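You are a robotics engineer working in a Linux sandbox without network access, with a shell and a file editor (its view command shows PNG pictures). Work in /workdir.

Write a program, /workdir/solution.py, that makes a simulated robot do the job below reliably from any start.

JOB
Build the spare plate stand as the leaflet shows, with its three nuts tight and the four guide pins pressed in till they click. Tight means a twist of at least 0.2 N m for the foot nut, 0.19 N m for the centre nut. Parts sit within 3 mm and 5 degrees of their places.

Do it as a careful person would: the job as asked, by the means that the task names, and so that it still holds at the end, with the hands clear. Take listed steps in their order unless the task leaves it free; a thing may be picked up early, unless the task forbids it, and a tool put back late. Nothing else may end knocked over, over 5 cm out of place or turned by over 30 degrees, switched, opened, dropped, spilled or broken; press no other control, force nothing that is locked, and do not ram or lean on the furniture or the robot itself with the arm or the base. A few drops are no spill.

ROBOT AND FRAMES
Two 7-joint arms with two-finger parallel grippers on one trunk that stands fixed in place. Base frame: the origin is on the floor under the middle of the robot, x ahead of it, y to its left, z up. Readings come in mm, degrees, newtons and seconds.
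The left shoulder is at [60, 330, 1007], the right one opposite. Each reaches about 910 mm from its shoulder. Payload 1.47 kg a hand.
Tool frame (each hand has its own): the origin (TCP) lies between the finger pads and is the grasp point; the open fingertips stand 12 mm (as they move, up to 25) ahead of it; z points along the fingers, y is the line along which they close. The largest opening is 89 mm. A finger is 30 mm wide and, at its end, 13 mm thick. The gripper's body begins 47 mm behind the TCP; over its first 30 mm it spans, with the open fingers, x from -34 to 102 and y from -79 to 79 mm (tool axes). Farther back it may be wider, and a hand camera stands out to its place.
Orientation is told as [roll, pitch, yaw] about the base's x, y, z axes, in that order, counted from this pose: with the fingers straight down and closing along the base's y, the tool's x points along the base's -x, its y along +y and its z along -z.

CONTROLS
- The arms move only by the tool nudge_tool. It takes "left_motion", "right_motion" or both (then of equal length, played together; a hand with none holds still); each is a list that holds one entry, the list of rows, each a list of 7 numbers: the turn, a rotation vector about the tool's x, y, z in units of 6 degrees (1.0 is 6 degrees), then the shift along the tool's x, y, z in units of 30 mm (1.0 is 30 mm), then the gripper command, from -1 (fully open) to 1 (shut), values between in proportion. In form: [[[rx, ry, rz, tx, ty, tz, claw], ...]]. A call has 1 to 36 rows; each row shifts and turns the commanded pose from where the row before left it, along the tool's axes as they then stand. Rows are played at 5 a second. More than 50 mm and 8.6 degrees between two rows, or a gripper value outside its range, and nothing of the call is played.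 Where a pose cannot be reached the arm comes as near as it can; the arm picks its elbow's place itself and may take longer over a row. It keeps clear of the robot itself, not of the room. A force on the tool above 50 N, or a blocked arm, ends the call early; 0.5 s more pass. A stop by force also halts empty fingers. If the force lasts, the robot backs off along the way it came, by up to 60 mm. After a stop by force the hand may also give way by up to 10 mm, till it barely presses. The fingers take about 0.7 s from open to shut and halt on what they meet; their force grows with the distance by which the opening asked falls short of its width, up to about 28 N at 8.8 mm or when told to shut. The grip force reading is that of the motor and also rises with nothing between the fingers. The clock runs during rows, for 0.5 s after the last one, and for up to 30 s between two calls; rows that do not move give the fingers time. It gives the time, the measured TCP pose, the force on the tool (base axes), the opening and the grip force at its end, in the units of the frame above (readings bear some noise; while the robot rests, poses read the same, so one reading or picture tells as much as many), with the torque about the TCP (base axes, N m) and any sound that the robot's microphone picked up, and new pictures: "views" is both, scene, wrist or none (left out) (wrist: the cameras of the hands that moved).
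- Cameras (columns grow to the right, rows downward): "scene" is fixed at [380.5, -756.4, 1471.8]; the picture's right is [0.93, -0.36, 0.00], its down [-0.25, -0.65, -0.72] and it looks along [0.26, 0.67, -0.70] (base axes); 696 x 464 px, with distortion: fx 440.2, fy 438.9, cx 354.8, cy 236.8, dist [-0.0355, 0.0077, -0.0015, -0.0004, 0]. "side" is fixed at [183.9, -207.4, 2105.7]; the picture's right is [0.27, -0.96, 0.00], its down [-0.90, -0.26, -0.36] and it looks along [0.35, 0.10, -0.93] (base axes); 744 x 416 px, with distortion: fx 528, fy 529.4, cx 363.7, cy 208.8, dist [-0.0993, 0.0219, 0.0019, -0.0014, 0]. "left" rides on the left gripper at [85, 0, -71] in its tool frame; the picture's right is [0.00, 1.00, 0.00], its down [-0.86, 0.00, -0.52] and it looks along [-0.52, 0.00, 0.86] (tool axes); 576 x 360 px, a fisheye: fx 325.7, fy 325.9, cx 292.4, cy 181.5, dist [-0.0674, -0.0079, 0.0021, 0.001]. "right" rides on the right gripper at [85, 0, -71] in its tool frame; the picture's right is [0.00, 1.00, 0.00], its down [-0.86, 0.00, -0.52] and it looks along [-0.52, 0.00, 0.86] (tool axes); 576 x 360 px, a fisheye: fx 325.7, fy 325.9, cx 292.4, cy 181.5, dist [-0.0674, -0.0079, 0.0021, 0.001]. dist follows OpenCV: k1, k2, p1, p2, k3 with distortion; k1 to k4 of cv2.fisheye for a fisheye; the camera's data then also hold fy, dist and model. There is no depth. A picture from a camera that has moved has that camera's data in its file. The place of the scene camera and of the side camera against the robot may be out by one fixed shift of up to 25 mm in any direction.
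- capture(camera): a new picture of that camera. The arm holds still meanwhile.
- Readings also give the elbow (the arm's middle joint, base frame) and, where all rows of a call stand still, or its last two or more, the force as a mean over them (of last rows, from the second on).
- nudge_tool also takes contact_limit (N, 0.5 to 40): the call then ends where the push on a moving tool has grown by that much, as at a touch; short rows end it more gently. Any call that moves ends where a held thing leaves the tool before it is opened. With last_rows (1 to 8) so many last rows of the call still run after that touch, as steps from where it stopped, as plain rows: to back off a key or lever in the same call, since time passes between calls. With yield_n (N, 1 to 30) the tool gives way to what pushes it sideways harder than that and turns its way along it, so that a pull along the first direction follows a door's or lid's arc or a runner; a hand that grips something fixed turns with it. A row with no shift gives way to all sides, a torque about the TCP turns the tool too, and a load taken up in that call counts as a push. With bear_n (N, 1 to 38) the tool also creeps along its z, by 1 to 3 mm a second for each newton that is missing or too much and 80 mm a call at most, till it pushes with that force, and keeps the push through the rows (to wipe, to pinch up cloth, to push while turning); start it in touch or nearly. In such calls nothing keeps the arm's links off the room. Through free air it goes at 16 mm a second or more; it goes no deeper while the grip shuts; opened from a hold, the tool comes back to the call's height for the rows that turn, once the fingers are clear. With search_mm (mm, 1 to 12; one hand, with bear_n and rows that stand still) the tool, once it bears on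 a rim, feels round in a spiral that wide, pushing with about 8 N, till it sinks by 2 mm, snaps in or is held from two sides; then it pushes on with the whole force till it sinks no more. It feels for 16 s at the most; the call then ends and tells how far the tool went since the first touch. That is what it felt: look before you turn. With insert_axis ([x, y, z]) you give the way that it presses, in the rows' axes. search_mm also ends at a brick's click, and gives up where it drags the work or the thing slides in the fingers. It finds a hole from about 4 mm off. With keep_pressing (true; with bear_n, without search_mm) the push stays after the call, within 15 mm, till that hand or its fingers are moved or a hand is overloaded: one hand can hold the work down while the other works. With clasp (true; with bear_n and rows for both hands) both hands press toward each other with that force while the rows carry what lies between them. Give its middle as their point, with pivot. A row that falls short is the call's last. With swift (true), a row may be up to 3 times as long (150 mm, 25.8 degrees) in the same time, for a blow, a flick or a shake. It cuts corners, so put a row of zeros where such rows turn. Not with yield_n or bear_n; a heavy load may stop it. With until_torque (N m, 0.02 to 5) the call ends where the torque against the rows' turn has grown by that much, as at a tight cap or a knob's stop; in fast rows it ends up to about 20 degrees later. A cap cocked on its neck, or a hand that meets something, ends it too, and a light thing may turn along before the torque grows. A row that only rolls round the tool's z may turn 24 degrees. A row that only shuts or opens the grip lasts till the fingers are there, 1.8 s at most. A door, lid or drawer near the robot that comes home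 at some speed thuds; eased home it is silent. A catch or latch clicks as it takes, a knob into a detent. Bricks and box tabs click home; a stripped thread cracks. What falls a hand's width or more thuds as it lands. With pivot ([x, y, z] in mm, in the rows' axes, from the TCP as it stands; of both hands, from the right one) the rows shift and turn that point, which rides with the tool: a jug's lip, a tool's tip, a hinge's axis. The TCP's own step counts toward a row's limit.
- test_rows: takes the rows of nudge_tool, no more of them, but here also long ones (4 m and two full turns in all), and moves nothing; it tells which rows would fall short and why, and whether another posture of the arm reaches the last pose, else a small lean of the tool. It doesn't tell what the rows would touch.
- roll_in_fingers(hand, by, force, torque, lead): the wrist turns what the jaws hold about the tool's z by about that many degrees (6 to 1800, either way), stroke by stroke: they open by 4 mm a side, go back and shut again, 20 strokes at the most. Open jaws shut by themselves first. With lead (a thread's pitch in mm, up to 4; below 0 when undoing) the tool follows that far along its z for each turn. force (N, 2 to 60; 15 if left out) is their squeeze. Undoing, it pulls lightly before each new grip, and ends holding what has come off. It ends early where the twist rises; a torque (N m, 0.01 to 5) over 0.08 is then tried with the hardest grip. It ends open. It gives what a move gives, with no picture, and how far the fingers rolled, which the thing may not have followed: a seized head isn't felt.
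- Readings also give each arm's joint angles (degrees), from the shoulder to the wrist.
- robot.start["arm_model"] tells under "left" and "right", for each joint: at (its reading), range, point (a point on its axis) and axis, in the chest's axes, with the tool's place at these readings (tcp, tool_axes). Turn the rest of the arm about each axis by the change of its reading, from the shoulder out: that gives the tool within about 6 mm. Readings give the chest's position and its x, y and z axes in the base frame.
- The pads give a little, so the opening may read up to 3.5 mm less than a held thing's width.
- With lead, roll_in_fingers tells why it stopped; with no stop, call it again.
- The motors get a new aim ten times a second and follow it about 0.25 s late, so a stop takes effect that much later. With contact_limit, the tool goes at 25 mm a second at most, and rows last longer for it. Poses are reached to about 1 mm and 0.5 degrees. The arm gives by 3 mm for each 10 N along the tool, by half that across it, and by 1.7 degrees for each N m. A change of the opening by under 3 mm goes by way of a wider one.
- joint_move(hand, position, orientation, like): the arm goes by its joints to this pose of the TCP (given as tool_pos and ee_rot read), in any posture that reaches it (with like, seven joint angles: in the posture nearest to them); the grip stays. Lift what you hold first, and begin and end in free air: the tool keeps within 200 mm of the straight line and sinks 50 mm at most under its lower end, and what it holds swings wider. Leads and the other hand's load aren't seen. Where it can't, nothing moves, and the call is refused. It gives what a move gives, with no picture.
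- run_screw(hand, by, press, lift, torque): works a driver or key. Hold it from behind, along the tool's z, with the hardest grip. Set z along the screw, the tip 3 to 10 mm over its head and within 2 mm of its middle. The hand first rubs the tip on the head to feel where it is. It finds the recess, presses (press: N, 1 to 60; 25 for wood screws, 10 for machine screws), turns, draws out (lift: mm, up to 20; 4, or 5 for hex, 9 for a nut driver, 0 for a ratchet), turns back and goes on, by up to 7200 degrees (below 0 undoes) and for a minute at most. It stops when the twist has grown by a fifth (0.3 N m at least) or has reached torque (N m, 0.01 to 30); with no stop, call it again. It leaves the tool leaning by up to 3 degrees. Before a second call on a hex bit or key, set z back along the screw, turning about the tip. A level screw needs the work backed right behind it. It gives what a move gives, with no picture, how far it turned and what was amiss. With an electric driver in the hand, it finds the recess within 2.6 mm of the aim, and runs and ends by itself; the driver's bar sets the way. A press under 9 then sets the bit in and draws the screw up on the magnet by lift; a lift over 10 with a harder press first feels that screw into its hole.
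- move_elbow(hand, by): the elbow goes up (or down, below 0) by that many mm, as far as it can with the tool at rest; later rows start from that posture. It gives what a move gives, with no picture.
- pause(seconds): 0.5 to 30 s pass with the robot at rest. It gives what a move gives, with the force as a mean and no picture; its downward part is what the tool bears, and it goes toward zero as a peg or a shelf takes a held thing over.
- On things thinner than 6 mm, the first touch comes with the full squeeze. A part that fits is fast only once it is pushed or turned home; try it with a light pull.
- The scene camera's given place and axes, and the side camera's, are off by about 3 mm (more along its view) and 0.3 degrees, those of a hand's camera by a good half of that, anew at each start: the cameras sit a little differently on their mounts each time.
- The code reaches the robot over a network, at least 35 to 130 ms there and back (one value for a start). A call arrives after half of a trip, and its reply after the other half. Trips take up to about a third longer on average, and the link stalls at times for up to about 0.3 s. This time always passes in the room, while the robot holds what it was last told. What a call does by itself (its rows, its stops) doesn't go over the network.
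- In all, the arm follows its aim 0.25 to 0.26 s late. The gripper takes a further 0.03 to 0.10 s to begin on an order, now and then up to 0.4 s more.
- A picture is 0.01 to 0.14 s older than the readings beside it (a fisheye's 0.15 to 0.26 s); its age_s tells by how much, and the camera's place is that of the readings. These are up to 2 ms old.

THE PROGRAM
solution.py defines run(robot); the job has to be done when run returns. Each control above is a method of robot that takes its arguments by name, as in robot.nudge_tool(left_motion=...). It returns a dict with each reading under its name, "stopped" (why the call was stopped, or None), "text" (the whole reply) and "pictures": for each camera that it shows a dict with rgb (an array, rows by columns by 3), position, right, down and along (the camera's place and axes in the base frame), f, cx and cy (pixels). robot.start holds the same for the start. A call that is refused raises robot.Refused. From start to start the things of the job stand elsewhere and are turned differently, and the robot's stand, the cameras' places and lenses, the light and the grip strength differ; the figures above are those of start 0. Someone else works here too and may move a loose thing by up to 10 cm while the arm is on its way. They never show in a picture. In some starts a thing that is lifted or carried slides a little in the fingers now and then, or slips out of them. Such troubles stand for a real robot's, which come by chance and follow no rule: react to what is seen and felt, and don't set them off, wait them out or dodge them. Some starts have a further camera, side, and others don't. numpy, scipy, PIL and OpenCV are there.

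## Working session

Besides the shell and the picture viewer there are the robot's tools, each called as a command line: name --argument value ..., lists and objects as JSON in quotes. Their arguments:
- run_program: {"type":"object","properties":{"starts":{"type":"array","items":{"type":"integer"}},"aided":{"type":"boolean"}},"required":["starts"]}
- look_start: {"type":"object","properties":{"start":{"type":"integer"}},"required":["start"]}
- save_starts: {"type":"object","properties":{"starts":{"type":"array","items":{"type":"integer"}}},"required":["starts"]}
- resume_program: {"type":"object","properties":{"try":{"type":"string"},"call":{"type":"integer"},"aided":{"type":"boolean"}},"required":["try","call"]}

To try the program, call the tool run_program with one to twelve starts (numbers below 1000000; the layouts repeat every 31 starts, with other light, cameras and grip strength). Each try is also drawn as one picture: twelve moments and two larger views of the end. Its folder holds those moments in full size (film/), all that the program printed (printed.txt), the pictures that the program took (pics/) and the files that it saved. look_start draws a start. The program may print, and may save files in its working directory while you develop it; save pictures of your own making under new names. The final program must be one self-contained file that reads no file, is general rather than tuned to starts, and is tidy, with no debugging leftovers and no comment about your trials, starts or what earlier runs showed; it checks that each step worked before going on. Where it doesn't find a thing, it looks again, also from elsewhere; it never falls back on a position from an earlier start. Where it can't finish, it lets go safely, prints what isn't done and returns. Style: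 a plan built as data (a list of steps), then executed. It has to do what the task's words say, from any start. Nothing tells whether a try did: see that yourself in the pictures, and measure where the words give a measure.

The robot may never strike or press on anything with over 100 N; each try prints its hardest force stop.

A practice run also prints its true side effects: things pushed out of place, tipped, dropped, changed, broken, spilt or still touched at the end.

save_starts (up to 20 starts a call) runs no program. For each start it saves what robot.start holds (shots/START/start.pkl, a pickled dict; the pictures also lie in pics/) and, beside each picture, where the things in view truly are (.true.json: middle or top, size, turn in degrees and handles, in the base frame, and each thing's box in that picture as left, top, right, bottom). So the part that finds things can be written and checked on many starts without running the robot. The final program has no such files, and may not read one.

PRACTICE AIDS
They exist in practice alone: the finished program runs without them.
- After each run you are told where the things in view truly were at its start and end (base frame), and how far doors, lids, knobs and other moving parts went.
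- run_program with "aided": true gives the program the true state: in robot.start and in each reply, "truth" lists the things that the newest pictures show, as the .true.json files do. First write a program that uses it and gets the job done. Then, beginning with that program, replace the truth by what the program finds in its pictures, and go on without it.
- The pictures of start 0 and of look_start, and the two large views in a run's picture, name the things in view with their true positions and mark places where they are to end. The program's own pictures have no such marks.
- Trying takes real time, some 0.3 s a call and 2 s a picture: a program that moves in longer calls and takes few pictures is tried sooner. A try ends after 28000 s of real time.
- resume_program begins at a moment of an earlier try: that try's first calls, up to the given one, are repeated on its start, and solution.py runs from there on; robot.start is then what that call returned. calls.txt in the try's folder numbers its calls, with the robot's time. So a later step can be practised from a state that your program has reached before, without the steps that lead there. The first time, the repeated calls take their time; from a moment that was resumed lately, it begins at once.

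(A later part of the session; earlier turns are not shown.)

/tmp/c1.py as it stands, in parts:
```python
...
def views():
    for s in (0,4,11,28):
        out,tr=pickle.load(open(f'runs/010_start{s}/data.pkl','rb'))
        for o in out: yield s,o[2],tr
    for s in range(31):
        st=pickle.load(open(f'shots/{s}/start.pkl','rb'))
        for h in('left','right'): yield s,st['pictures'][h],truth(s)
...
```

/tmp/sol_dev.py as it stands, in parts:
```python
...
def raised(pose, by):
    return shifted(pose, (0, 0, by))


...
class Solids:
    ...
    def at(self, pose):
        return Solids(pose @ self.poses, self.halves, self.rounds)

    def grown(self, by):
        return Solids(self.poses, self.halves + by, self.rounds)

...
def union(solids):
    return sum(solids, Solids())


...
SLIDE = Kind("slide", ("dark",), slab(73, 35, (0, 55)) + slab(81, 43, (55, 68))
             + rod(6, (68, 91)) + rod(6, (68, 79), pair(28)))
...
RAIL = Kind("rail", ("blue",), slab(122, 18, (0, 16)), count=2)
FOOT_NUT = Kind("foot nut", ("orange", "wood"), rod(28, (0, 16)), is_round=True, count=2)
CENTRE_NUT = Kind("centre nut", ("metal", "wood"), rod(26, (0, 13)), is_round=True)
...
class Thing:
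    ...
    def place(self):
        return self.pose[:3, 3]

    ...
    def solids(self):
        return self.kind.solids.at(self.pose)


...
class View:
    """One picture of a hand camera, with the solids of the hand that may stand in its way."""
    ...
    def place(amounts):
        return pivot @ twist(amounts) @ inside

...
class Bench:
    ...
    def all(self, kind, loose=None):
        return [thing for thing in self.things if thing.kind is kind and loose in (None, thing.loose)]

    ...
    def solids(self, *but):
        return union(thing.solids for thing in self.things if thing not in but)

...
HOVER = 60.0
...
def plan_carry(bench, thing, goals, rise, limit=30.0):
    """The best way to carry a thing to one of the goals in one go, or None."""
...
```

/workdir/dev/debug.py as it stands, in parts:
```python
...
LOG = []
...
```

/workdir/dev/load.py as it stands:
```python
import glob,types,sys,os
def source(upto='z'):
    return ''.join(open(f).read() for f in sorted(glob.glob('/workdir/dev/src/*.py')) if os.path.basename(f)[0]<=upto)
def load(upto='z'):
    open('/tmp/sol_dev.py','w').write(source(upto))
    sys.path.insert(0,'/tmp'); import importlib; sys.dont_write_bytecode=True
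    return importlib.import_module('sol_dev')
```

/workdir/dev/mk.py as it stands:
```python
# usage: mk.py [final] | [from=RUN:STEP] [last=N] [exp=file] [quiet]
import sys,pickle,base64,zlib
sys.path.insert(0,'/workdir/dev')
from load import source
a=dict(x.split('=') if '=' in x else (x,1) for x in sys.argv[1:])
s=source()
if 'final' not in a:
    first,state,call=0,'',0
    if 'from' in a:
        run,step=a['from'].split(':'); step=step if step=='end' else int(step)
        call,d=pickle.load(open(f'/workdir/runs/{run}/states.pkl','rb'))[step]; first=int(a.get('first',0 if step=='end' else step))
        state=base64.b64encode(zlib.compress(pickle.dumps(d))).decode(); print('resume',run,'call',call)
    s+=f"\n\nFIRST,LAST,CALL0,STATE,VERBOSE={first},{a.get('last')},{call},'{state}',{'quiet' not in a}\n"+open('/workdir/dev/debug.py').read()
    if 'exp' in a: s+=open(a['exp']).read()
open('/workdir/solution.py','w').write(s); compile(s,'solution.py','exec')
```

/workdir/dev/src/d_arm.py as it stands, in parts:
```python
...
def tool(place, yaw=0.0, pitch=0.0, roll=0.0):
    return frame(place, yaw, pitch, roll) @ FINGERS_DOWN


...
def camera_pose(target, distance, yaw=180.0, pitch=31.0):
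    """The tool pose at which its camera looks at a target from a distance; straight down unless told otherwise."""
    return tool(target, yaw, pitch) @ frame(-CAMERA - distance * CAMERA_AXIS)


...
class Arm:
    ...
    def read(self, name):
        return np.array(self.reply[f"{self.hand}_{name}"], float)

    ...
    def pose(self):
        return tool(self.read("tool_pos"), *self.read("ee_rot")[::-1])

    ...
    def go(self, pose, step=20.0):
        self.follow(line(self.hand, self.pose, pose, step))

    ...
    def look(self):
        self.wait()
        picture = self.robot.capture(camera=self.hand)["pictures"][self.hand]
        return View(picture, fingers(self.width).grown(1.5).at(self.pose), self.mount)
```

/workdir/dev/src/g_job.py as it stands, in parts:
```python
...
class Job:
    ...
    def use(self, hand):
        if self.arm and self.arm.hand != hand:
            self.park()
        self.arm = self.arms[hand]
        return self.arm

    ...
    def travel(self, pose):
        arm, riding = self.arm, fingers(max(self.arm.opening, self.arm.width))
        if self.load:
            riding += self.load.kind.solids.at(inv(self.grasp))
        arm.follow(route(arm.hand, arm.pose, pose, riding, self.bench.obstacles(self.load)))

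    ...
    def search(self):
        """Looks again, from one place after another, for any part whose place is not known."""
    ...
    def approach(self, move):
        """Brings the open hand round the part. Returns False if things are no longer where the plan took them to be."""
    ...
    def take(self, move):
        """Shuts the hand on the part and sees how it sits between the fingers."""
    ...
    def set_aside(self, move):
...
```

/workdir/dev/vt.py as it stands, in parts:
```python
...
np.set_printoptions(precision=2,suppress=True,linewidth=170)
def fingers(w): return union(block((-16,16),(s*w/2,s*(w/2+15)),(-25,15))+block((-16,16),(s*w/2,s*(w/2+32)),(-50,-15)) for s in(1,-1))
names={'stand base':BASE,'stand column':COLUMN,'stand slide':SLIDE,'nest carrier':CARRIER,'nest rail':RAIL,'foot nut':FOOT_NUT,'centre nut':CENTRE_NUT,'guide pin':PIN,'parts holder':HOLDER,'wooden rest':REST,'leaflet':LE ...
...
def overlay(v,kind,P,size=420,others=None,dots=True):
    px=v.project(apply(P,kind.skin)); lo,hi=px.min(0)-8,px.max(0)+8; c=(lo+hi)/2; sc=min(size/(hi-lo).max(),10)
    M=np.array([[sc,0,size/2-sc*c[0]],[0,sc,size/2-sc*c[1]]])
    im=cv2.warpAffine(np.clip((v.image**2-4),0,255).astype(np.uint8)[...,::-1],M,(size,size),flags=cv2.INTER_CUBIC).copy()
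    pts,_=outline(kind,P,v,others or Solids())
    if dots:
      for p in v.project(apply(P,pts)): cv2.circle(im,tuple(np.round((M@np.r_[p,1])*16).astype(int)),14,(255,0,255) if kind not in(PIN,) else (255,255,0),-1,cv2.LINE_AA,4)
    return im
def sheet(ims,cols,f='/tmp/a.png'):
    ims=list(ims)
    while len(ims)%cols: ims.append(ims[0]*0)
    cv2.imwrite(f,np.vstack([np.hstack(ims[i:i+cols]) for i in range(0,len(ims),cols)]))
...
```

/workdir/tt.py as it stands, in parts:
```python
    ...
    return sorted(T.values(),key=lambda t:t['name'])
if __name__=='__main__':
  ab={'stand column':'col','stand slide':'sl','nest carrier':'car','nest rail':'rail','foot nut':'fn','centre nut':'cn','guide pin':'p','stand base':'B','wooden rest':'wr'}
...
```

```bash
cd /workdir; sed -n '/STEP 2/,$p' runs/012_start2/trace.txt | grep -v pause | cut -c1-230 | head -50
```

```text
STEP 2 call 46 t 76 real 131 set the column on the base
  [46 76] plan fit left column [773.75 385.42 740.     0.     0.    82.31] lean -32.0 cost 4.91 goal [629.93  75.7  753.  ] cpu 0.03
47 100.6 nudge r21  [401.0, -449.1, 1080.3] [0.2, 0.2, -179.8] F[-0.3, -0.7, 0.5] T[0.02, 0.01, -0.01] w89.0 0.0  
48 105.2 nudge l20  [774.6, 379.5, 928.4] [-0.1, -31.9, 82.5] F[0.0, 0.4, 0.9] T[-0.06, 0.03, 0.02] w54.1 0.1  
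  [50 106] fit approach fit column [774.39 384.03 740.     0.     0.    82.22] change [ 0.64 -1.39  0.    0.    0.   -0.09] sup 0.82
51 108.0 nudge l4  [773.1, 381.3, 897.6] [-0.1, -31.9, 82.4] F[0.3, 0.9, -0.5] T[0.04, 0.0, 0.04] w54.1 0.1  
52 108.9 nudge l2  [773.8, 379.6, 898.4] [-0.1, -31.9, 81.9] F[0.1, 0.1, 0.1] T[0.01, 0.01, 0.01] w54.1 0.1  
53 111.1 nudge l8 {'contact_limit': 8} [773.3, 380.2, 867.3] [0.5, -32.1, 82.2] F[0.4, -0.1, -0.4] T[0.01, 0.0, -0.03] w54.1 0.0  
54 112.1 nudge l2  [773.9, 379.7, 868.9] [-0.4, -32.3, 82.2] F[-0.6, 0.1, -0.5] T[0.04, -0.01, -0.01] w54.1 0.0  
55 113.1 nudge l2  [774.3, 379.7, 868.1] [-0.1, -31.9, 82.5] F[0.0, 0.8, -0.1] T[-0.02, -0.01, -0.03] w54.1 0.2  
56 114.0 nudge l2  [774.2, 379.7, 868.0] [-0.1, -31.9, 82.5] F[0.2, -0.5, 0.0] T[-0.01, -0.02, -0.03] w54.1 0.0  
57 115.5 nudge l1  [773.8, 380.0, 868.0] [0.0, -31.9, 81.9] F[-1.3, 0.6, -0.4] T[0.0, -0.08, -0.04] w43.1 27.2  
  [59 116] fit take fit column [772.97 383.47 740.     0.     0.    83.7 ] change [-1.42 -0.56  0.    0.    0.    1.48] sup 0.85
  [59 116] fit take see_load column [773.01 383.47 740.05  -0.04  -0.03  83.73] change [-0.03 -0.04 -0.04  0.02 -0.03 -0.04] sup 0.85
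60 118.2 nudge l4  [773.2, 380.4, 892.2] [0.2, -31.8, 81.8] F[-0.3, 0.2, -5.3] T[-0.02, 0.0, -0.01] w43.1 28.2  
61 125.3 nudge l32  [631.0, 77.7, 922.1] [-0.1, -31.7, -91.6] F[0.5, 0.1, -5.0] T[-0.01, -0.03, -0.01] w42.8 27.3  
  [63 126] fit take_aim see_load column [631.57  76.49 792.42  -0.25   1.18 -89.93] change [2.24 0.23 0.47 0.   0.88 0.08] sup 0.78
  [63 126] fit set_in take_aim base [629.6   75.7  739.59  -0.    -0.01  89.97] change [-0.33  0.   -0.41  0.01 -0.   -0.18] sup 1.0
64 127.8 nudge l3  [628.5, 80.0, 909.7] [0.4, -33.0, -91.7] F[0.6, -0.5, -5.0] T[0.04, -0.01, -0.01] w42.8 27.8  
  [66 129] fit take_aim see_load column [629.71  75.91 779.69   0.12  -0.07 -89.81] change [ 2.24  0.23  0.46 -0.    0.88  0.08] sup 0.78
  [66 129] fit set_in take_aim base [629.66  75.7  739.21  -0.    -0.01  89.94] change [ 0.07  0.   -0.37  0.01 -0.   -0.03] sup 1.0
67 130.1 nudge l2  [628.5, 79.4, 906.6] [0.5, -32.8, -91.8] F[-0.9, -1.8, -1.4] T[0.15, -0.04, -0.01] w42.8 28.1  
68 131.0 nudge l2  [628.5, 82.0, 903.5] [-0.3, -32.7, -91.6] F[-0.7, 0.6, -2.2] T[0.11, 0.01, 0.06] w42.8 27.9  
69 132.0 nudge l2  [628.5, 81.5, 903.8] [-0.1, -32.5, -91.4] F[-0.7, 4.8, -5.1] T[0.34, 0.1, -0.04] w42.8 27.6  
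70 132.9 nudge l2  [628.0, 80.9, 904.2] [0.1, -32.6, -91.6] F[-1.9, 6.7, -4.4] T[0.5, 0.3, 0.12] w42.8 27.8  
71 134.1 nudge l6 {'contact_limit': 8} [628.9, 80.8, 904.2] [-0.2, -33.0, -91.5] F[-0.6, 0.8, -2.9] T[0.04, -0.01, -0.03] w43.4 28.3 stopped in row 3 (left hand): the force on the tool changed by as much as was asked; the commande
72 135.1 nudge l2  [629.0, 78.7, 909.9] [0.3, -32.8, -91.8] F[0.3, 0.0, -4.6] T[0.06, -0.01, -0.01] w43.4 27.6  
73 136.1 nudge l2  [628.8, 80.2, 908.6] [0.3, -32.8, -91.7] F[0.0, -1.0, -4.8] T[0.04, -0.01, 0.0] w43.4 27.4  
74 137.1 nudge l2  [628.9, 80.1, 909.4] [0.0, -33.2, -91.6] F[0.2, -1.0, -4.8] T[0.03, 0.01, -0.06] w43.4 28.0  
  [76 138] fit take_aim see_load column [628.98  75.41 779.13  -0.52  -0.41 -89.86] change [ 2.47 -0.37  0.72  0.25  0.72 -0.04] sup 0.81
  [76 138] fit set_in take_aim base [629.74  75.7  739.04  -0.    -0.01  89.97] change [ 0.08  0.   -0.17  0.   -0.    0.02] sup 1.0
77 139.4 nudge l2  [628.5, 79.9, 905.2] [0.5, -32.7, -92.2] F[-0.7, 0.1, -4.7] T[0.14, 0.09, 0.01] w43.4 28.1  
78 140.5 nudge l2  [628.6, 79.6, 905.3] [0.9, -32.7, -91.8] F[-0.8, 0.1, -5.6] T[0.04, -0.02, -0.01] w43.4 27.2  
79 141.5 nudge l2  [628.6, 79.0, 905.0] [0.5, -32.5, -92.1] F[0.0, 1.4, -3.2] T[0.3, 0.0, -0.01] w43.4 27.5  
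80 142.4 nudge l2  [628.4, 78.8, 905.4] [0.4, -32.7, -92.1] F[-0.1, 0.6, -4.1] T[0.17, 0.06, 0.05] w43.4 27.4  
81 143.7 nudge l7 {'contact_limit': 8} [628.3, 80.0, 904.9] [0.4, -32.8, -92.1] F[-0.6, 1.6, -3.7] T[0.1, 0.07, 0.08] w43.4 27.7 stopped in row 3 (left hand): the force on the tool changed by as much as was asked; the commanded po
82 144.8 nudge l2  [627.8, 78.3, 908.1] [0.7, -32.9, -92.0] F[-1.4, -0.5, -4.1] T[0.02, 0.02, 0.03] w43.4 27.6  
83 146.0 nudge l2  [629.2, 79.2, 909.8] [0.1, -32.6, -91.7] F[-0.7, 0.4, -4.8] T[0.06, 0.0, 0.02] w43.4 28.4  
84 147.0 nudge l2  [628.7, 80.2, 909.2] [0.9, -32.4, -92.2] F[0.2, -0.2, -4.8] T[0.01, 0.0, 0.0] w43.4 28.2  
85 147.9 nudge l2  [629.0, 80.2, 908.5] [0.6, -32.8, -92.0] F[-0.3, -0.2, -5.1] T[0.01, 0.0, -0.03] w42.5 28.0  
  [87 149] fit take_aim see_load column [630.31  77.31 778.77   0.12   0.25 -89.94] change [ 3.02 -0.24  0.42  0.17  1.04  0.01] sup 0.82
  [87 149] fit set_in take_aim base [629.62  75.7  739.12  -0.    -0.01  90.  ] change [-0.12 -0.    0.08 -0.    0.    0.03] sup 1.0
88 150.3 nudge l2  [628.8, 79.0, 906.0] [0.3, -33.1, -91.8] F[-0.3, 0.1, -4.5] T[0.08, 0.04, -0.02] w42.5 28.0  
89 151.2 nudge l2  [629.4, 79.8, 905.2] [0.4, -33.0, -91.7] F[-1.2, -0.4, -3.3] T[0.18, 0.14, 0.1] w42.5 28.1  
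90 152.2 nudge l2  [629.8, 79.5, 905.0] [0.2, -32.9, -91.6] F[-2.6, 0.6, -3.4] T[0.28, 0.21, 0.11] w42.5 28.1  
91 153.3 nudge l2  [628.6, 79.3, 905.0] [0.5, -32.8, -92.0] F[-1.8, 1.7, -3.5] T[0.36, 0.29, 0.18] w42.5 27.9  
92 154.6 nudge l7 {'contact_limit': 8} [628.9, 78.9, 904.8] [0.6, -33.1, -91.9] F[-0.9, 0.6, -2.9] T[0.13, 0.13, 0.06] w43.1 27.9 stopped in row 3 (left hand): the force on the tool changed by as much as was asked; the commanded p
93 155.5 nudge l2  [629.6, 78.9, 908.2] [1.0, -33.3, -92.6] F[-0.9, 0.1, -4.5] T[-0.01, -0.01, 0.0] w43.1 28.1  
94 156.5 nudge l2  [628.9, 79.0, 909.8] [0.2, -33.3, -91.7] F[0.3, -0.4, -4.5] T[0.0, 0.0, -0.04] w43.1 27.7  
  [96 158] fit take_aim see_load column [629.05  75.5  778.32  -0.29   0.14 -89.83] change [ 4.2  -0.31  0.81  0.18  1.44 -0.05] sup 0.82
```

```bash
cd /workdir; sed -n '/STEP 2/,$p' runs/012_start11/trace.txt | grep -v pause | cut -c1-200 | awk 'NR<66 || NR>112' | head -120
```

```text
STEP 2 call 46 t 76 real 129 set the column on the base
  [46 76] plan fit left column [683.14 256.33 740.     0.     0.    92.54] lean 0.0 cost 2.26 goal [480.9   25.39 753.  ] cpu 0.03
47 102.7 nudge r19  [401.8, -449.6, 1081.3] [0.1, -0.3, -179.8] F[-0.6, -0.1, 0.1] T[0.03, -0.02, -0.02] w88.6 0.1  
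48 106.9 nudge l18  [685.0, 253.8, 925.0] [0.3, 0.0, 92.6] F[-0.3, -0.1, -0.3] T[0.03, 0.04, 0.03] w53.8 0.0  
  [50 108] fit approach fit column [683.25 256.96 740.     0.     0.    92.73] change [0.11 0.64 0.   0.   0.   0.18] sup 0.86
51 109.6 nudge l4  [682.1, 257.9, 892.8] [-0.1, 0.0, 92.6] F[-0.8, -0.6, -0.1] T[0.02, 0.0, 0.0] w53.8 0.1  
52 110.6 nudge l2  [683.3, 256.9, 892.7] [-0.2, 0.0, 92.5] F[-0.2, 0.2, -0.4] T[-0.03, 0.01, -0.02] w53.8 0.1  
53 112.8 nudge l8 {'contact_limit': 8} [683.0, 256.7, 864.0] [0.3, 0.0, 92.9] F[-0.1, 0.8, 0.4] T[0.02, -0.03, 0.0] w53.8 0.1  
54 114.3 nudge l1  [683.5, 256.8, 864.4] [0.3, 0.0, 92.9] F[0.3, -0.1, 0.4] T[-0.04, 0.06, 0.01] w43.0 25.2  
  [56 115] fit take fit column [683.32 256.14 740.     0.     0.    92.59] change [ 0.07 -0.83  0.    0.    0.   -0.13] sup 0.76
  [56 115] fit take see_load column [683.44 255.93 741.66  -0.16  -0.03  92.44] change [ 0.22 -0.1  -1.66  0.16 -0.03  0.16] sup 0.89
57 117.1 nudge l4  [682.3, 256.1, 888.0] [0.3, 0.0, 92.9] F[0.6, 0.3, -4.9] T[-0.01, -0.01, 0.02] w43.0 24.9  
58 120.9 nudge l16  [479.3, 26.7, 918.8] [0.2, 0.0, 90.4] F[-0.1, 0.0, -4.7] T[0.01, 0.0, -0.01] w43.0 24.8  
  [60 122] fit take_aim see_load column [479.56  25.5  795.25  -0.18   0.01  89.99] change [-0.    0.01 -0.11  0.01  0.03  0.01] sup 0.9
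  [60 122] fit set_in take_aim base [480.13  25.39 740.01   0.     0.    90.1 ] change [-0.77 -0.    0.01 -0.    0.    0.07] sup 1.0
61 123.5 nudge l3  [481.2, 26.0, 904.2] [0.2, 0.0, 90.4] F[1.0, -0.1, -5.3] T[-0.03, 0.01, 0.0] w43.0 24.9  
62 124.5 nudge l2  [481.3, 26.2, 904.8] [0.2, 0.0, 90.4] F[-0.7, 0.5, -5.6] T[0.0, -0.01, 0.01] w43.0 24.8  
63 125.5 nudge l2  [479.4, 26.2, 905.1] [0.2, 0.0, 90.4] F[1.0, 0.9, -4.8] T[-0.01, 0.02, -0.03] w43.0 24.5  
64 126.5 nudge l2  [480.7, 26.3, 905.4] [0.3, 0.0, 89.9] F[-0.1, -0.9, -5.4] T[0.01, 0.01, 0.0] w43.0 25.2  
  [66 128] fit take_aim see_load column [480.75  25.17 782.89  -0.17   0.04  89.5 ] change [ 0.14  0.01 -0.1   0.01  0.1  -0.02] sup 0.9
  [66 128] fit set_in take_aim base [480.03  25.39 740.06   0.     0.    90.15] change [-0.1  -0.    0.05 -0.    0.    0.05] sup 1.0
67 128.8 nudge l2  [481.1, 26.1, 899.5] [0.3, 0.0, 90.4] F[-0.4, 0.1, -5.2] T[-0.04, -0.01, 0.03] w43.0 24.6  
68 129.8 nudge l2  [479.9, 25.9, 900.1] [0.3, 0.0, 90.4] F[-0.1, 0.2, -4.9] T[-0.04, -0.03, -0.04] w43.0 25.0  
69 130.8 nudge l2  [481.1, 26.1, 900.4] [0.3, 0.0, 90.4] F[-0.2, 0.0, -4.7] T[-0.01, 0.02, -0.01] w43.0 24.5  
70 131.8 nudge l2  [479.7, 26.0, 899.9] [0.3, -0.6, 90.4] F[-0.6, -0.5, -4.9] T[0.03, 0.04, 0.02] w43.0 25.4  
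71 133.8 nudge l7 {'contact_limit': 8} [480.2, 26.4, 877.7] [0.3, 0.0, 90.6] F[-1.5, -2.0, -3.0] T[0.03, 0.06, -0.05] w43.0 24.8  
72 134.7 nudge l1  [480.3, 27.1, 878.1] [-0.2, 0.0, 90.6] F[0.7, 0.7, 0.0] T[-0.02, -0.01, 0.01] w53.7 0.0  
73 136.2 nudge l4  [479.8, 25.7, 917.6] [-0.2, 0.0, 90.7] F[-0.7, -0.5, 0.2] T[0.0, 0.0, 0.02] w53.7 0.1  
STEP 3 call 73 t 136 real 187 put on a foot nut
  [73 136] plan fit left foot nut [525.93 249.54 740.     0.     0.     0.  ] lean -18.0 cost 4.08 goal [479.83 103.39 759.06] cpu 0.38
74 140.6 nudge l17  [528.6, 248.8, 829.7] [0.0, -18.4, 164.8] F[-1.2, 0.8, -0.8] T[-0.01, 0.03, 0.0] w39.5 0.1  
  [76 142] fit approach fit foot nut [523.74 249.41 740.     0.     0.     0.  ] change [-2.19 -0.14  0.    0.    0.    0.  ] sup 0.65
77 143.4 nudge l4  [526.4, 248.3, 802.4] [0.2, -17.9, 165.2] F[-0.2, -0.4, 0.2] T[0.05, 0.01, -0.01] w39.5 0.0  
78 144.4 nudge l2  [526.6, 249.0, 800.3] [0.2, -17.9, 164.7] F[0.2, 0.2, 0.3] T[-0.01, 0.0, 0.01] w39.5 0.0  
79 146.6 nudge l8 {'contact_limit': 8} [525.1, 249.6, 769.5] [-0.3, -18.1, 165.4] F[-0.4, 0.1, -0.1] T[-0.02, 0.0, 0.04] w39.5 0.1  
80 147.6 nudge l2  [526.4, 248.4, 770.7] [0.2, -17.9, 164.7] F[-0.3, -0.6, -0.1] T[0.03, 0.03, -0.01] w39.5 0.1  
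81 148.6 nudge l2  [525.5, 250.3, 770.8] [-0.2, -18.1, 165.1] F[0.2, -0.1, 0.7] T[0.0, 0.03, 0.02] w39.5 0.0  
82 149.5 nudge l2  [525.6, 247.6, 770.9] [-0.1, -18.0, 165.1] F[0.3, -0.5, -0.2] T[-0.02, 0.0, -0.02] w39.5 0.0  
83 150.5 nudge l2  [527.1, 249.2, 770.9] [-0.1, -18.1, 165.2] F[-0.2, -0.6, -0.7] T[0.01, 0.0, 0.0] w39.5 0.0  
84 151.5 nudge l1  [527.2, 249.2, 771.1] [0.4, -17.9, 165.0] F[-0.2, 0.5, 0.1] T[-0.01, -0.01, 0.02] w27.8 24.4  
  [86 153] fit take fit foot nut [522.74 250.08 740.     0.     0.     0.  ] change [-1.    0.67  0.    0.    0.    0.  ] sup 0.63
  [86 153] fit take see_load foot nut [522.73 250.   739.07  -0.71  -2.55   0.04] change [ 0.29  0.07  0.89 -0.03  2.65  0.01] sup 0.95
87 154.2 nudge l4  [526.0, 248.0, 795.3] [0.4, -17.9, 165.0] F[-0.4, 0.3, -0.8] T[0.0, 0.01, -0.03] w27.8 24.5  
88 158.2 nudge l17  [479.3, 108.3, 824.5] [0.5, -17.8, -90.1] F[0.2, 0.2, 0.4] T[0.0, -0.01, 0.03] w27.8 24.8  
  [90 159] fit take_aim see_load foot nut [479.67 103.63 792.98  -0.99  -2.76 104.93] change [-0.12  0.11  0.19 -0.03  0.31  0.  ] sup 0.9
  [90 159] fit set_in take_aim base [480.21  23.96 740.15   0.    -0.    90.13] change [ 0.18 -1.43  0.09  0.    0.   -0.02] sup 0.88
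91 160.9 nudge l3  [479.5, 106.9, 810.2] [0.4, -17.7, -89.7] F[-0.5, -0.1, -0.3] T[0.01, -0.02, -0.02] w27.8 25.1  
  [93 162] fit take_aim see_load foot nut [479.47 102.2  778.73  -0.92  -2.87 105.38] change [-0.12  0.04  0.22 -0.01  0.33  0.  ] sup 0.92
  [93 162] fit set_in take_aim base [480.02  23.24 740.25   0.    -0.    90.12] change [-0.2  -0.72  0.1   0.   -0.   -0.02] sup 0.89
94 163.3 nudge l2  [480.6, 106.8, 807.3] [-0.1, -18.3, -90.1] F[-0.5, -0.1, -0.9] T[0.02, -0.02, 0.05] w27.8 24.4  
95 164.2 nudge l2  [480.0, 106.2, 807.1] [0.5, -18.2, -89.7] F[-0.6, -0.3, -0.4] T[0.03, -0.01, -0.02] w27.8 25.0  
96 165.2 nudge l2  [480.2, 106.2, 807.1] [0.4, -17.7, -89.7] F[0.3, -0.5, -0.9] T[-0.01, -0.01, 0.02] w27.8 25.3  
97 166.2 nudge l2  [480.2, 106.1, 807.0] [-0.1, -18.3, -90.1] F[-0.2, 0.1, -0.3] T[0.02, -0.02, -0.01] w27.8 24.6  
98 167.6 nudge l4 {'contact_limit': 8} [479.9, 105.8, 803.5] [0.4, -18.4, -90.3] F[-1.0, -0.7, 0.8] T[-0.03, 0.03, 0.0] w27.8 25.0 stopped in row 4 (left hand): the force on the tool changed by as muc
99 168.6 nudge l2  [480.7, 107.9, 810.9] [0.4, -17.9, -89.7] F[0.0, 0.2, -0.7] T[-0.01, -0.01, 0.0] w27.8 24.7  
100 169.6 nudge l2  [479.7, 105.6, 810.7] [0.4, -17.9, -89.7] F[0.2, 0.1, -1.4] T[-0.03, -0.02, 0.0] w27.8 24.5  
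101 170.6 nudge l2  [480.3, 106.5, 810.7] [-0.2, -18.0, -89.6] F[0.5, 0.7, -0.6] T[0.01, 0.01, 0.0] w27.8 25.1  
  [103 172] fit take_aim see_load foot nut [479.85 100.97 778.8   -0.1   -2.   105.28] change [-0.48  0.06  0.43 -0.01 -0.47 -0.  ] sup 0.9
  [103 172] fit set_in take_aim base [480.19  23.46 740.08   0.01   0.    90.26] change [ 0.18  0.22 -0.16 -0.    0.01  0.14] sup 0.88
104 173.0 nudge l2  [480.2, 106.3, 807.8] [0.3, -17.4, -90.2] F[-0.1, 0.4, 0.1] T[0.01, -0.03, 0.02] w27.8 24.6  
105 173.9 nudge l2  [480.1, 106.3, 807.8] [0.3, -17.4, -89.7] F[-0.7, 0.0, -1.3] T[0.0, 0.02, 0.01] w27.8 25.1  
106 174.9 nudge l2  [479.3, 106.5, 806.8] [0.3, -16.9, -89.7] F[-0.6, 0.1, 0.3] T[0.02, 0.02, 0.0] w27.8 25.0  
107 175.9 nudge l2  [480.5, 106.5, 807.6] [0.4, -17.4, -89.7] F[1.2, 0.3, -0.5] T[0.0, 0.01, -0.02] w27.8 24.7  
108 177.4 nudge l4 {'contact_limit': 8} [479.6, 104.0, 796.1] [0.4, -17.2, -89.9] F[0.7, -2.1, 0.8] T[-0.05, 0.02, 0.0] w27.8 25.3 stopped in row 4 (left hand): the force on the tool changed by as muc
109 178.4 nudge l1  [480.4, 106.0, 796.3] [0.4, -17.2, -89.4] F[0.1, 0.8, 0.2] T[-0.01, 0.01, 0.03] w40.0 0.0  
  [156 228] torque 0.02 -107.1 [-3.7  0.1 -0.1]
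157 229.1 nudge l1  [480.8, 106.0, 796.8] [-0.1, -25.0, -109.2] F[-3.4, -0.7, 0.1] T[-0.09, 0.05, -0.01] w27.3 24.8  
  [158 230] torque 0.03 -109.3 [-4.9 -0.2  0.9]
159 230.9 nudge l1  [480.9, 106.1, 796.7] [0.0, -25.0, -111.4] F[-3.6, 0.1, -1.0] T[-0.02, -0.08, -0.01] w27.3 24.7  
  [160 232] torque 0.01 -111.3 [-3.5 -1.1  0.5]
161 232.8 nudge l1  [481.0, 106.1, 796.7] [-0.1, -25.2, -113.3] F[-3.7, -0.5, 1.6] T[0.0, 0.0, 0.0] w27.3 25.2  
  [162 234] torque 0.0 -113.2 [-4.7 -0.4  2. ]
163 234.6 nudge l1  [481.1, 106.0, 796.7] [-0.1, -25.2, -115.3] F[-4.3, -0.4, 3.3] T[0.0, 0.14, -0.02] w27.3 25.2  
  [164 236] torque 0.05 -115.3 [-4.7 -0.7  2.4]
165 236.5 nudge l1  [481.3, 106.0, 796.7] [0.0, -25.2, -117.2] F[-3.9, -1.3, 0.2] T[-0.07, 0.1, 0.05] w27.3 24.9  
  [166 238] torque 0.03 -117.2 [-3.9 -1.1  0. ]
167 238.3 nudge l1  [481.4, 105.9, 796.7] [0.1, -25.2, -119.2] F[-5.3, 2.7, 0.9] T[-0.14, -0.03, -0.01] w27.3 24.5  
  [168 239] torque -0.01 -119.3 [-4.5  0.9  0.5]
169 240.3 nudge l1  [481.5, 105.9, 796.7] [0.1, -25.1, -121.3] F[-3.8, -0.3, 0.7] T[0.01, -0.08, 0.03] w27.3 24.8  
  [170 241] torque -0.03 -121.2 [-3.  -1.  -1.2]
171 242.1 nudge l1  [481.6, 105.8, 796.7] [0.1, -25.2, -123.3] F[-4.4, 2.0, 2.2] T[-0.02, 0.11, 0.01] w27.3 25.3  
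  [172 243] torque 0.04 -123.3 [-3.7  1.9  1. ]
173 244.0 nudge l1  [481.7, 105.8, 796.7] [-0.1, -25.3, -124.8] F[-4.3, 2.4, 1.2] T[-0.05, -0.01, -0.04] w27.3 24.6  
  [174 245] torque 0.04 -125.4 [-4.6  3.1  1.8]
175 245.8 nudge l1  [481.8, 105.7, 796.6] [-0.1, -25.2, -126.9] F[-5.1, 1.7, -0.3] T[-0.19, -0.07, -0.01] w27.3 25.1  
  [176 247] torque 0.01 -126.9 [-2.3  0.5 -0.1]
177 247.7 nudge l1  [481.8, 105.4, 796.7] [-0.1, -25.1, -129.2] F[-4.1, 0.9, -1.9] T[-0.11, 0.06, 0.01] w27.3 25.1  
178 248.7 nudge l1  [484.8, 104.9, 798.5] [0.0, -25.0, -129.3] F[0.1, -0.1, -0.7] T[0.05, -0.02, -0.01] w40.4 0.1  
179 249.9 nudge l3  [484.7, 105.1, 828.0] [0.0, -25.0, -129.3] F[-0.7, 0.0, 0.0] T[0.01, 0.0, -0.04] w40.4 0.1  
STEP 5 call 179 t 250 real 345 put on a foot nut
  [179 250] plan fit left foot nut [762.59  -1.19 740.     0.     0.     0.  ] lean -25.0 cost 5.32 goal [480.56 -54.54 759.09] cpu 0.46
180 254.0 nudge l15  [761.7, 1.0, 832.7] [0.1, -24.9, -59.8] F[0.2, -1.0, -0.2] T[-0.04, 0.01, 0.01] w40.4 0.0  
  [182 255] fit approach fit foot nut [761.64  -1.31 740.     0.     0.     0.  ] change [-0.95 -0.13  0.    0.    0.    0.  ] sup 0.77
183 256.9 nudge l4  [760.0, 2.6, 800.8] [0.0, -25.2, -60.1] F[0.1, 0.4, 0.2] T[-0.01, 0.0, 0.01] w40.4 0.0  
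184 259.0 nudge l8 {'contact_limit': 8} [759.2, 1.6, 770.1] [0.0, -25.2, -60.2] F[0.6, 0.6, 0.0] T[0.0, 0.02, -0.01] w40.4 0.0  
185 260.0 nudge l2  [758.9, 0.9, 770.7] [0.1, -24.8, -59.7] F[0.1, -0.6, -0.3] T[0.03, -0.03, 0.01] w40.4 0.1  
186 261.0 nudge l2  [759.9, 2.0, 771.7] [0.1, -24.8, -60.2] F[0.5, -0.1, -0.5] T[-0.01, 0.04, 0.0] w40.4 0.1  
187 262.0 nudge l1  [759.9, 2.1, 771.6] [0.1, -24.8, -60.2] F[-1.4, 0.5, 0.1] T[0.02, 0.0, 0.0] w27.5 25.4  
  [189 263] fit take fit foot nut [763.86  -4.69 740.     0.     0.     0.  ] change [ 2.21 -3.38  0.    0.    0.    0.  ] sup 0.59
  [189 263] fit take see_load foot nut [763.5   -4.11 740.09   1.89   1.07   0.02] change [ 0.58 -0.02 -0.36 -0.01  2.17  0.01] sup 0.91
190 264.8 nudge l4  [761.8, 3.0, 797.1] [0.2, -24.8, -60.3] F[0.1, 0.8, 0.4] T[-0.03, -0.02, 0.02] w27.5 24.6  
191 269.7 nudge l36  [565.3, -4.4, 951.5] [0.9, -24.9, -168.2] F[0.1, -1.1, 0.1] T[0.04, -0.02, -0.03] w0.0 18.0 stopped in row 21 (left hand): the held thing left the tool; the commanded pose is now 
Traceback (most recent call last):
  File "solution.py", line 1318, in run
    (EXPERIMENT if 'EXPERIMENT' in globals() else _run)(Spy(robot))
    ~~~~~~~~~~~~~~~~~~~~~~~~~~~~~~~~~~~~~~~~~~~~~~~~~~~^^^^^^^^^^^^
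  File "solution.py", line 1228, in run
    action(job, *details)
    ~~~~~~^^^^^^^^^^^^^^^
  File "solution.py", line 1302, in f
    action(job, *d)
    ~~~~~~^^^^^^^^^
  File "solution.py", line 1164, in fit
    self.carry_out(move, seat)
    ~~~~~~~~~~~~~~^^^^^^^^^^^^
  File "solution.py", line 1149, in carry_out
    self.set_in(move, seat)
    ~~~~~~~~~~~^^^^^^^^^^^^
  File "solution.py", line 1130, in set_in
    self.travel(over(seat.entry + 20))
```

```bash
cd /workdir; cat > dev/vv.py <<'E'
UPTO='g'; exec(open('/workdir/dev/vt.py').read().split('def fingers')[0])
exec('names='+open('/workdir/dev/vt.py').read().split('\nnames=')[1])
KINDS={k.name:k for k in list(globals().values()) if isinstance(k,Kind)}
def logs(run):
    L=pickle.load(open(f'/workdir/runs/{run}/views.pkl','rb'))
    return {e['call']:e for e in L}
def view_of(e):
    pic=dict(e['pic'],rgb=cv2.imdecode(e['pic']['rgb'],1))
    return View(pic,fingers(e['width']).grown(1.5).at(e['pose']),e['mount'])
def others_of(e,kind,P):
    return union(KINDS[n].solids.at(p) for n,p,l,ld in e['things'] if not (n==kind.name and norm(p[:3,3]-P[:3,3])<12) and not ld)
def six(P): return np.r_[P[:3,3],Rotation.from_matrix(P[:3,:3]).as_euler('xyz',degrees=True)]
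if __name__=='__main__' and len(sys.argv)>2:
    L=logs(sys.argv[1]); ims=[]
    for c in sys.argv[2:]:
        e=L[int(c)]; v=view_of(e)
        full=cv2.imdecode(e['pic']['rgb'],1)[...,::-1]; full=cv2.copyMakeBorder(cv2.resize(full,(420,262)),0,158,0,0,0); cv2.putText(full,c+' '+e['by'],(5,290),0,.6,(255,255,255)); ims.append(full)
        for n,p0,P,s,who in e.get('fits',[])[:3]:
            im=overlay(v,KINDS[n],P,420,others_of(e,KINDS[n],P)); cv2.putText(im,f'{c} {who} {s:.2f}',(5,18),0,.6,(0,255,255)); ims.append(im)
    sheet(ims,4)
E
OMP_NUM_THREADS=1 python dev/vv.py 012_start11 76 86 90 189
```

```text
(no output)
```

View /tmp/a.png

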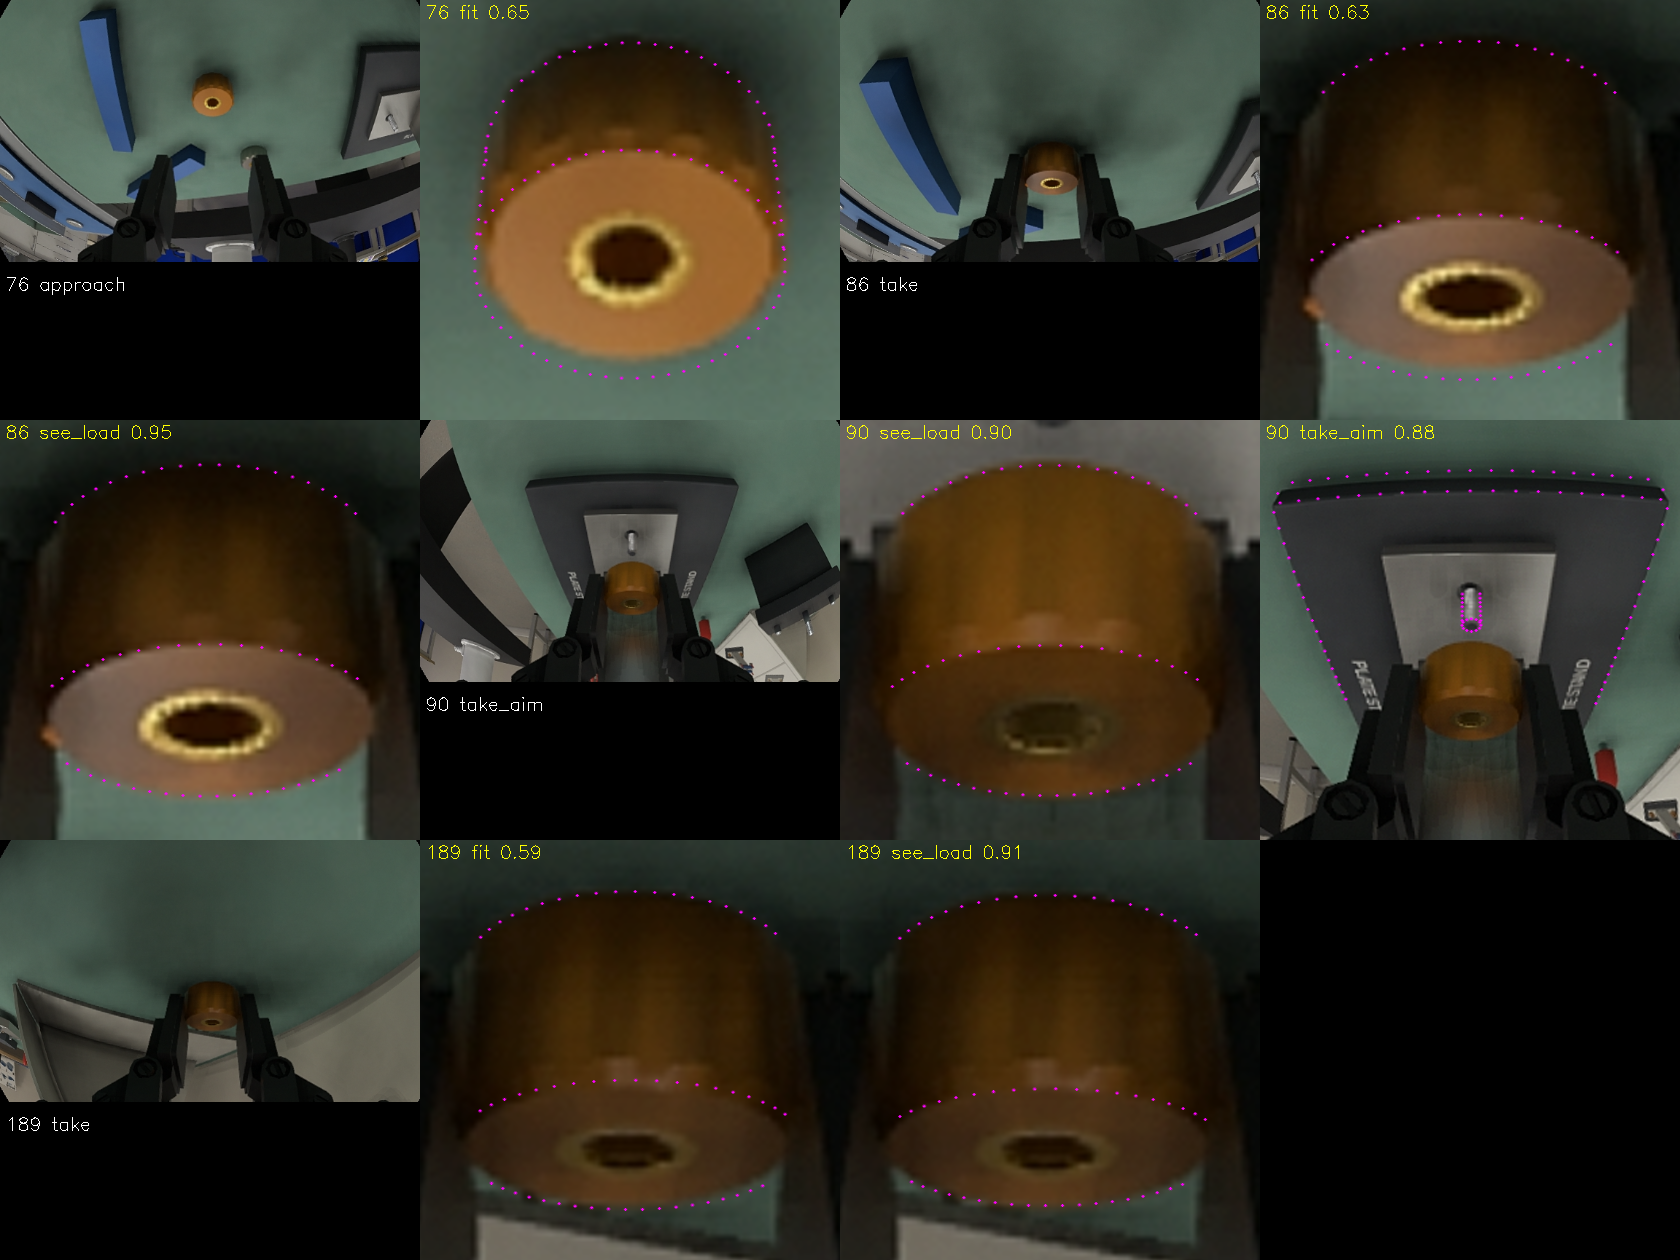

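```bash
cd /workdir; cat > dev/x1.py <<'E'
def EXPERIMENT(robot):
    job=Job(robot); arm=job.use('left'); out=[]
    job.travel(tool((520,200,980),170,-10))
    def step(row,n=1):
        r=robot.nudge_tool(left_motion=[[row+[-1]]+[[0,0,0,0,0,0,-1]]*(n-1)]); arm.reply=r
        c=robot.capture(camera='left')['pictures']['left'] if False else None
        out.append((row,r['left_tool_pos'],r['left_ee_rot'],r['left_joint angles']))
    for ax,d,n in ((3,0.25/30,14),(4,0.25/30,14),(5,0.25/30,10),(2,0.1/6,10)):
        for sg in (1,-1):
            for i in range(n):
                row=[0]*6; row[ax]=sg*d; step(row)
    for k in range(3):
        for sg in (1,-1):
            for i in range(4):
                row=[0]*6; row[5]=sg*4/30; step(row)
    for i in range(4): step([0]*6)
    pickle.dump(out,open('steps.pkl','wb'))
    b=job.bench
    def around(thing,hand,z,views):
        for yaw,pitch,d in views:
            job.use(hand); p=camera_pose(thing.place+(0,0,z),d,yaw,pitch); job.travel(p); job.arm.look()
    near=lambda k:min(b.all(k),key=lambda t:t.place[0])
    V=((180,20,175),(100,-5,165),(250,-15,165),(200,-30,160))
    around(near(FOOT_NUT),'left',8,V); around(near(CENTRE_NUT),'left',6,V)
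    # show the undersides to the other camera
    for kind in (RAIL,CENTRE_NUT,FOOT_NUT,SLIDE):
        t=near(kind); home=t.pose.copy(); m=plan_carry(b,t,[t.pose],HOVER); 
        if m.hand!='left': continue
        if not job.approach(m): job.search(); continue
        job.take(m); job.arm.go(raised(job.arm.pose,25),12)
        job.travel(tool((450,150,1010),90,0)); job.arm.go(tool((450,100,1010),90,75))
        c=(job.arm.pose@inv(job.grasp))[:3,3]; r=job.arms['right']
        for yaw,pitch in ((270,-45),(250,-30)):
            r.go(camera_pose(c,230,yaw,pitch),40); r.look(); LOG[-1]['held']=job.arm.pose@inv(job.grasp)
        r.go(tool((400,-450,1080),180),40)
        job.arm.go(tool((450,150,1010),90,0)); m.goal=home; job.set_aside(m)
E
python dev/mk.py from=012_start11:2 exp=dev/x1.py; grep -n "STEP\|^4[4-7] " runs/012_start11/trace.txt runs/012_start11/calls.txt | head -12 | cut -c1-150
```

```text
resume 012_start11 call 46
runs/012_start11/trace.txt:1:STEP 0 call 0 t 0 real 0 find the base
runs/012_start11/trace.txt:6:STEP 1 call 6 t 10 real 20 find the parts
runs/012_start11/trace.txt:32:44 74.8 nudge r26  [479.1, 12.3, 949.7] [0.3, 14.8, -90.2] F[1.5, -0.4, 0.2] T[-0.03, 0.02, 0.03] w88.6 0.1  
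runs/012_start11/trace.txt:33:45 75.9 pause r {'seconds': 0.5} [479.0, 12.3, 949.7] [0.3, 14.8, -90.3] F[0.0, 0.1, 0.8] T[0.03, 0.03, 0.01] w88.6 0.1 
runs/012_start11/trace.txt:52:STEP 2 call 46 t 76 real 129 set the column on the base
runs/012_start11/trace.txt:54:47 102.7 nudge r19  [401.8, -449.6, 1081.3] [0.1, -0.3, -179.8] F[-0.6, -0.1, 0.1] T[0.03, -0.02, -0.02] w88.6 0.1  
runs/012_start11/trace.txt:84:STEP 3 call 73 t 136 real 187 put on a foot nut
runs/012_start11/trace.txt:127:STEP 4 call 110 t 180 real 242 tighten a foot nut
runs/012_start11/trace.txt:227:STEP 5 call 179 t 250 real 345 put on a foot nut
runs/012_start11/calls.txt:44:44 74.8 s nudge_tool
runs/012_start11/calls.txt:45:45 75.9 s pause
runs/012_start11/calls.txt:46:46 75.9 s capture
```

resume_program --try "012_start11" --call 46 --aided true

```text
start 11: the program ran to its end; ended at 366 s after 247 calls; force stops 0; side effects: none; picture: runs/013_start11/film.png
truly, at the start (base frame, mm): stand column middle [683.0, 257.0, 808.0], turned -88.0 degrees; stand slide middle [619.0, 70.0, 785.0], turned -138.0 degrees; nest carrier middle [516.0, -220.0, 756.0], turned -4.0 degrees; nest rail middle [432.0, 333.0, 748.0], turned -60.0 degrees; nest rail middle [550.0, 318.0, 748.0], turned 159.0 degrees; foot nut middle [762.0, -1.0, 748.0], turned -162.0 degrees; foot nut middle [526.0, 249.0, 748.0], turned 165.0 degrees; centre nut middle [440.0, 232.0, 746.0], turned 48.0 degrees; guide pin middle [527.0, -498.0, 759.0], turned 42.0 degrees; guide pin middle [571.0, -62.0, 759.0], turned -157.0 degrees; guide pin middle [383.0, -342.0, 759.0], turned 49.0 degrees; guide pin middle [393.0, -399.0, 759.0], turned -58.0 degrees; tin lid middle [380.0, 638.0, 757.0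], turned -90.0 degrees; stand base middle [480.0, 25.0, 757.0], turned -90.0 degrees; wooden rest middle [493.0, -225.0, 746.0], turned -75.0 degrees; steriliser tin middle [380.0, 852.0, 758.0], turned -90.0 degrees
truly, at the end (base frame, mm): stand column middle [686.0, 241.0, 808.0], turned -84.0 degrees; stand slide middle [619.0, 70.0, 785.0], turned -138.0 degrees; nest carrier middle [516.0, -220.0, 756.0], turned -4.0 degrees; nest rail middle [433.0, 333.0, 748.0], turned -60.0 degrees; nest rail middle [550.0, 318.0, 748.0], turned 159.0 degrees; foot nut middle [762.0, -1.0, 748.0], turned -162.0 degrees; foot nut middle [528.0, 248.0, 748.0], turned 165.0 degrees; centre nut middle [444.0, 232.0, 746.0], turned 53.0 degrees; guide pin middle [527.0, -498.0, 759.0], turned 42.0 degrees; guide pin middle [571.0, -62.0, 759.0], turned -157.0 degrees; guide pin middle [383.0, -342.0, 759.0], turned 49.0 degrees; guide pin middle [393.0, -399.0, 759.0], turned -58.0 degrees; stand base middle [480.0, 25.0, 757.0], turned -90.0 degrees; parts holder middle [480.0, -380.0, 748.0], turned -90.0 degrees; wooden rest middle [493.0, -225.0, 746.0], turned -75.0 degrees; tin lid middle [380.0, 638.0, 757.0], turned -90.0 degrees
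END call 293 t 366 real 315 cpu 7
```

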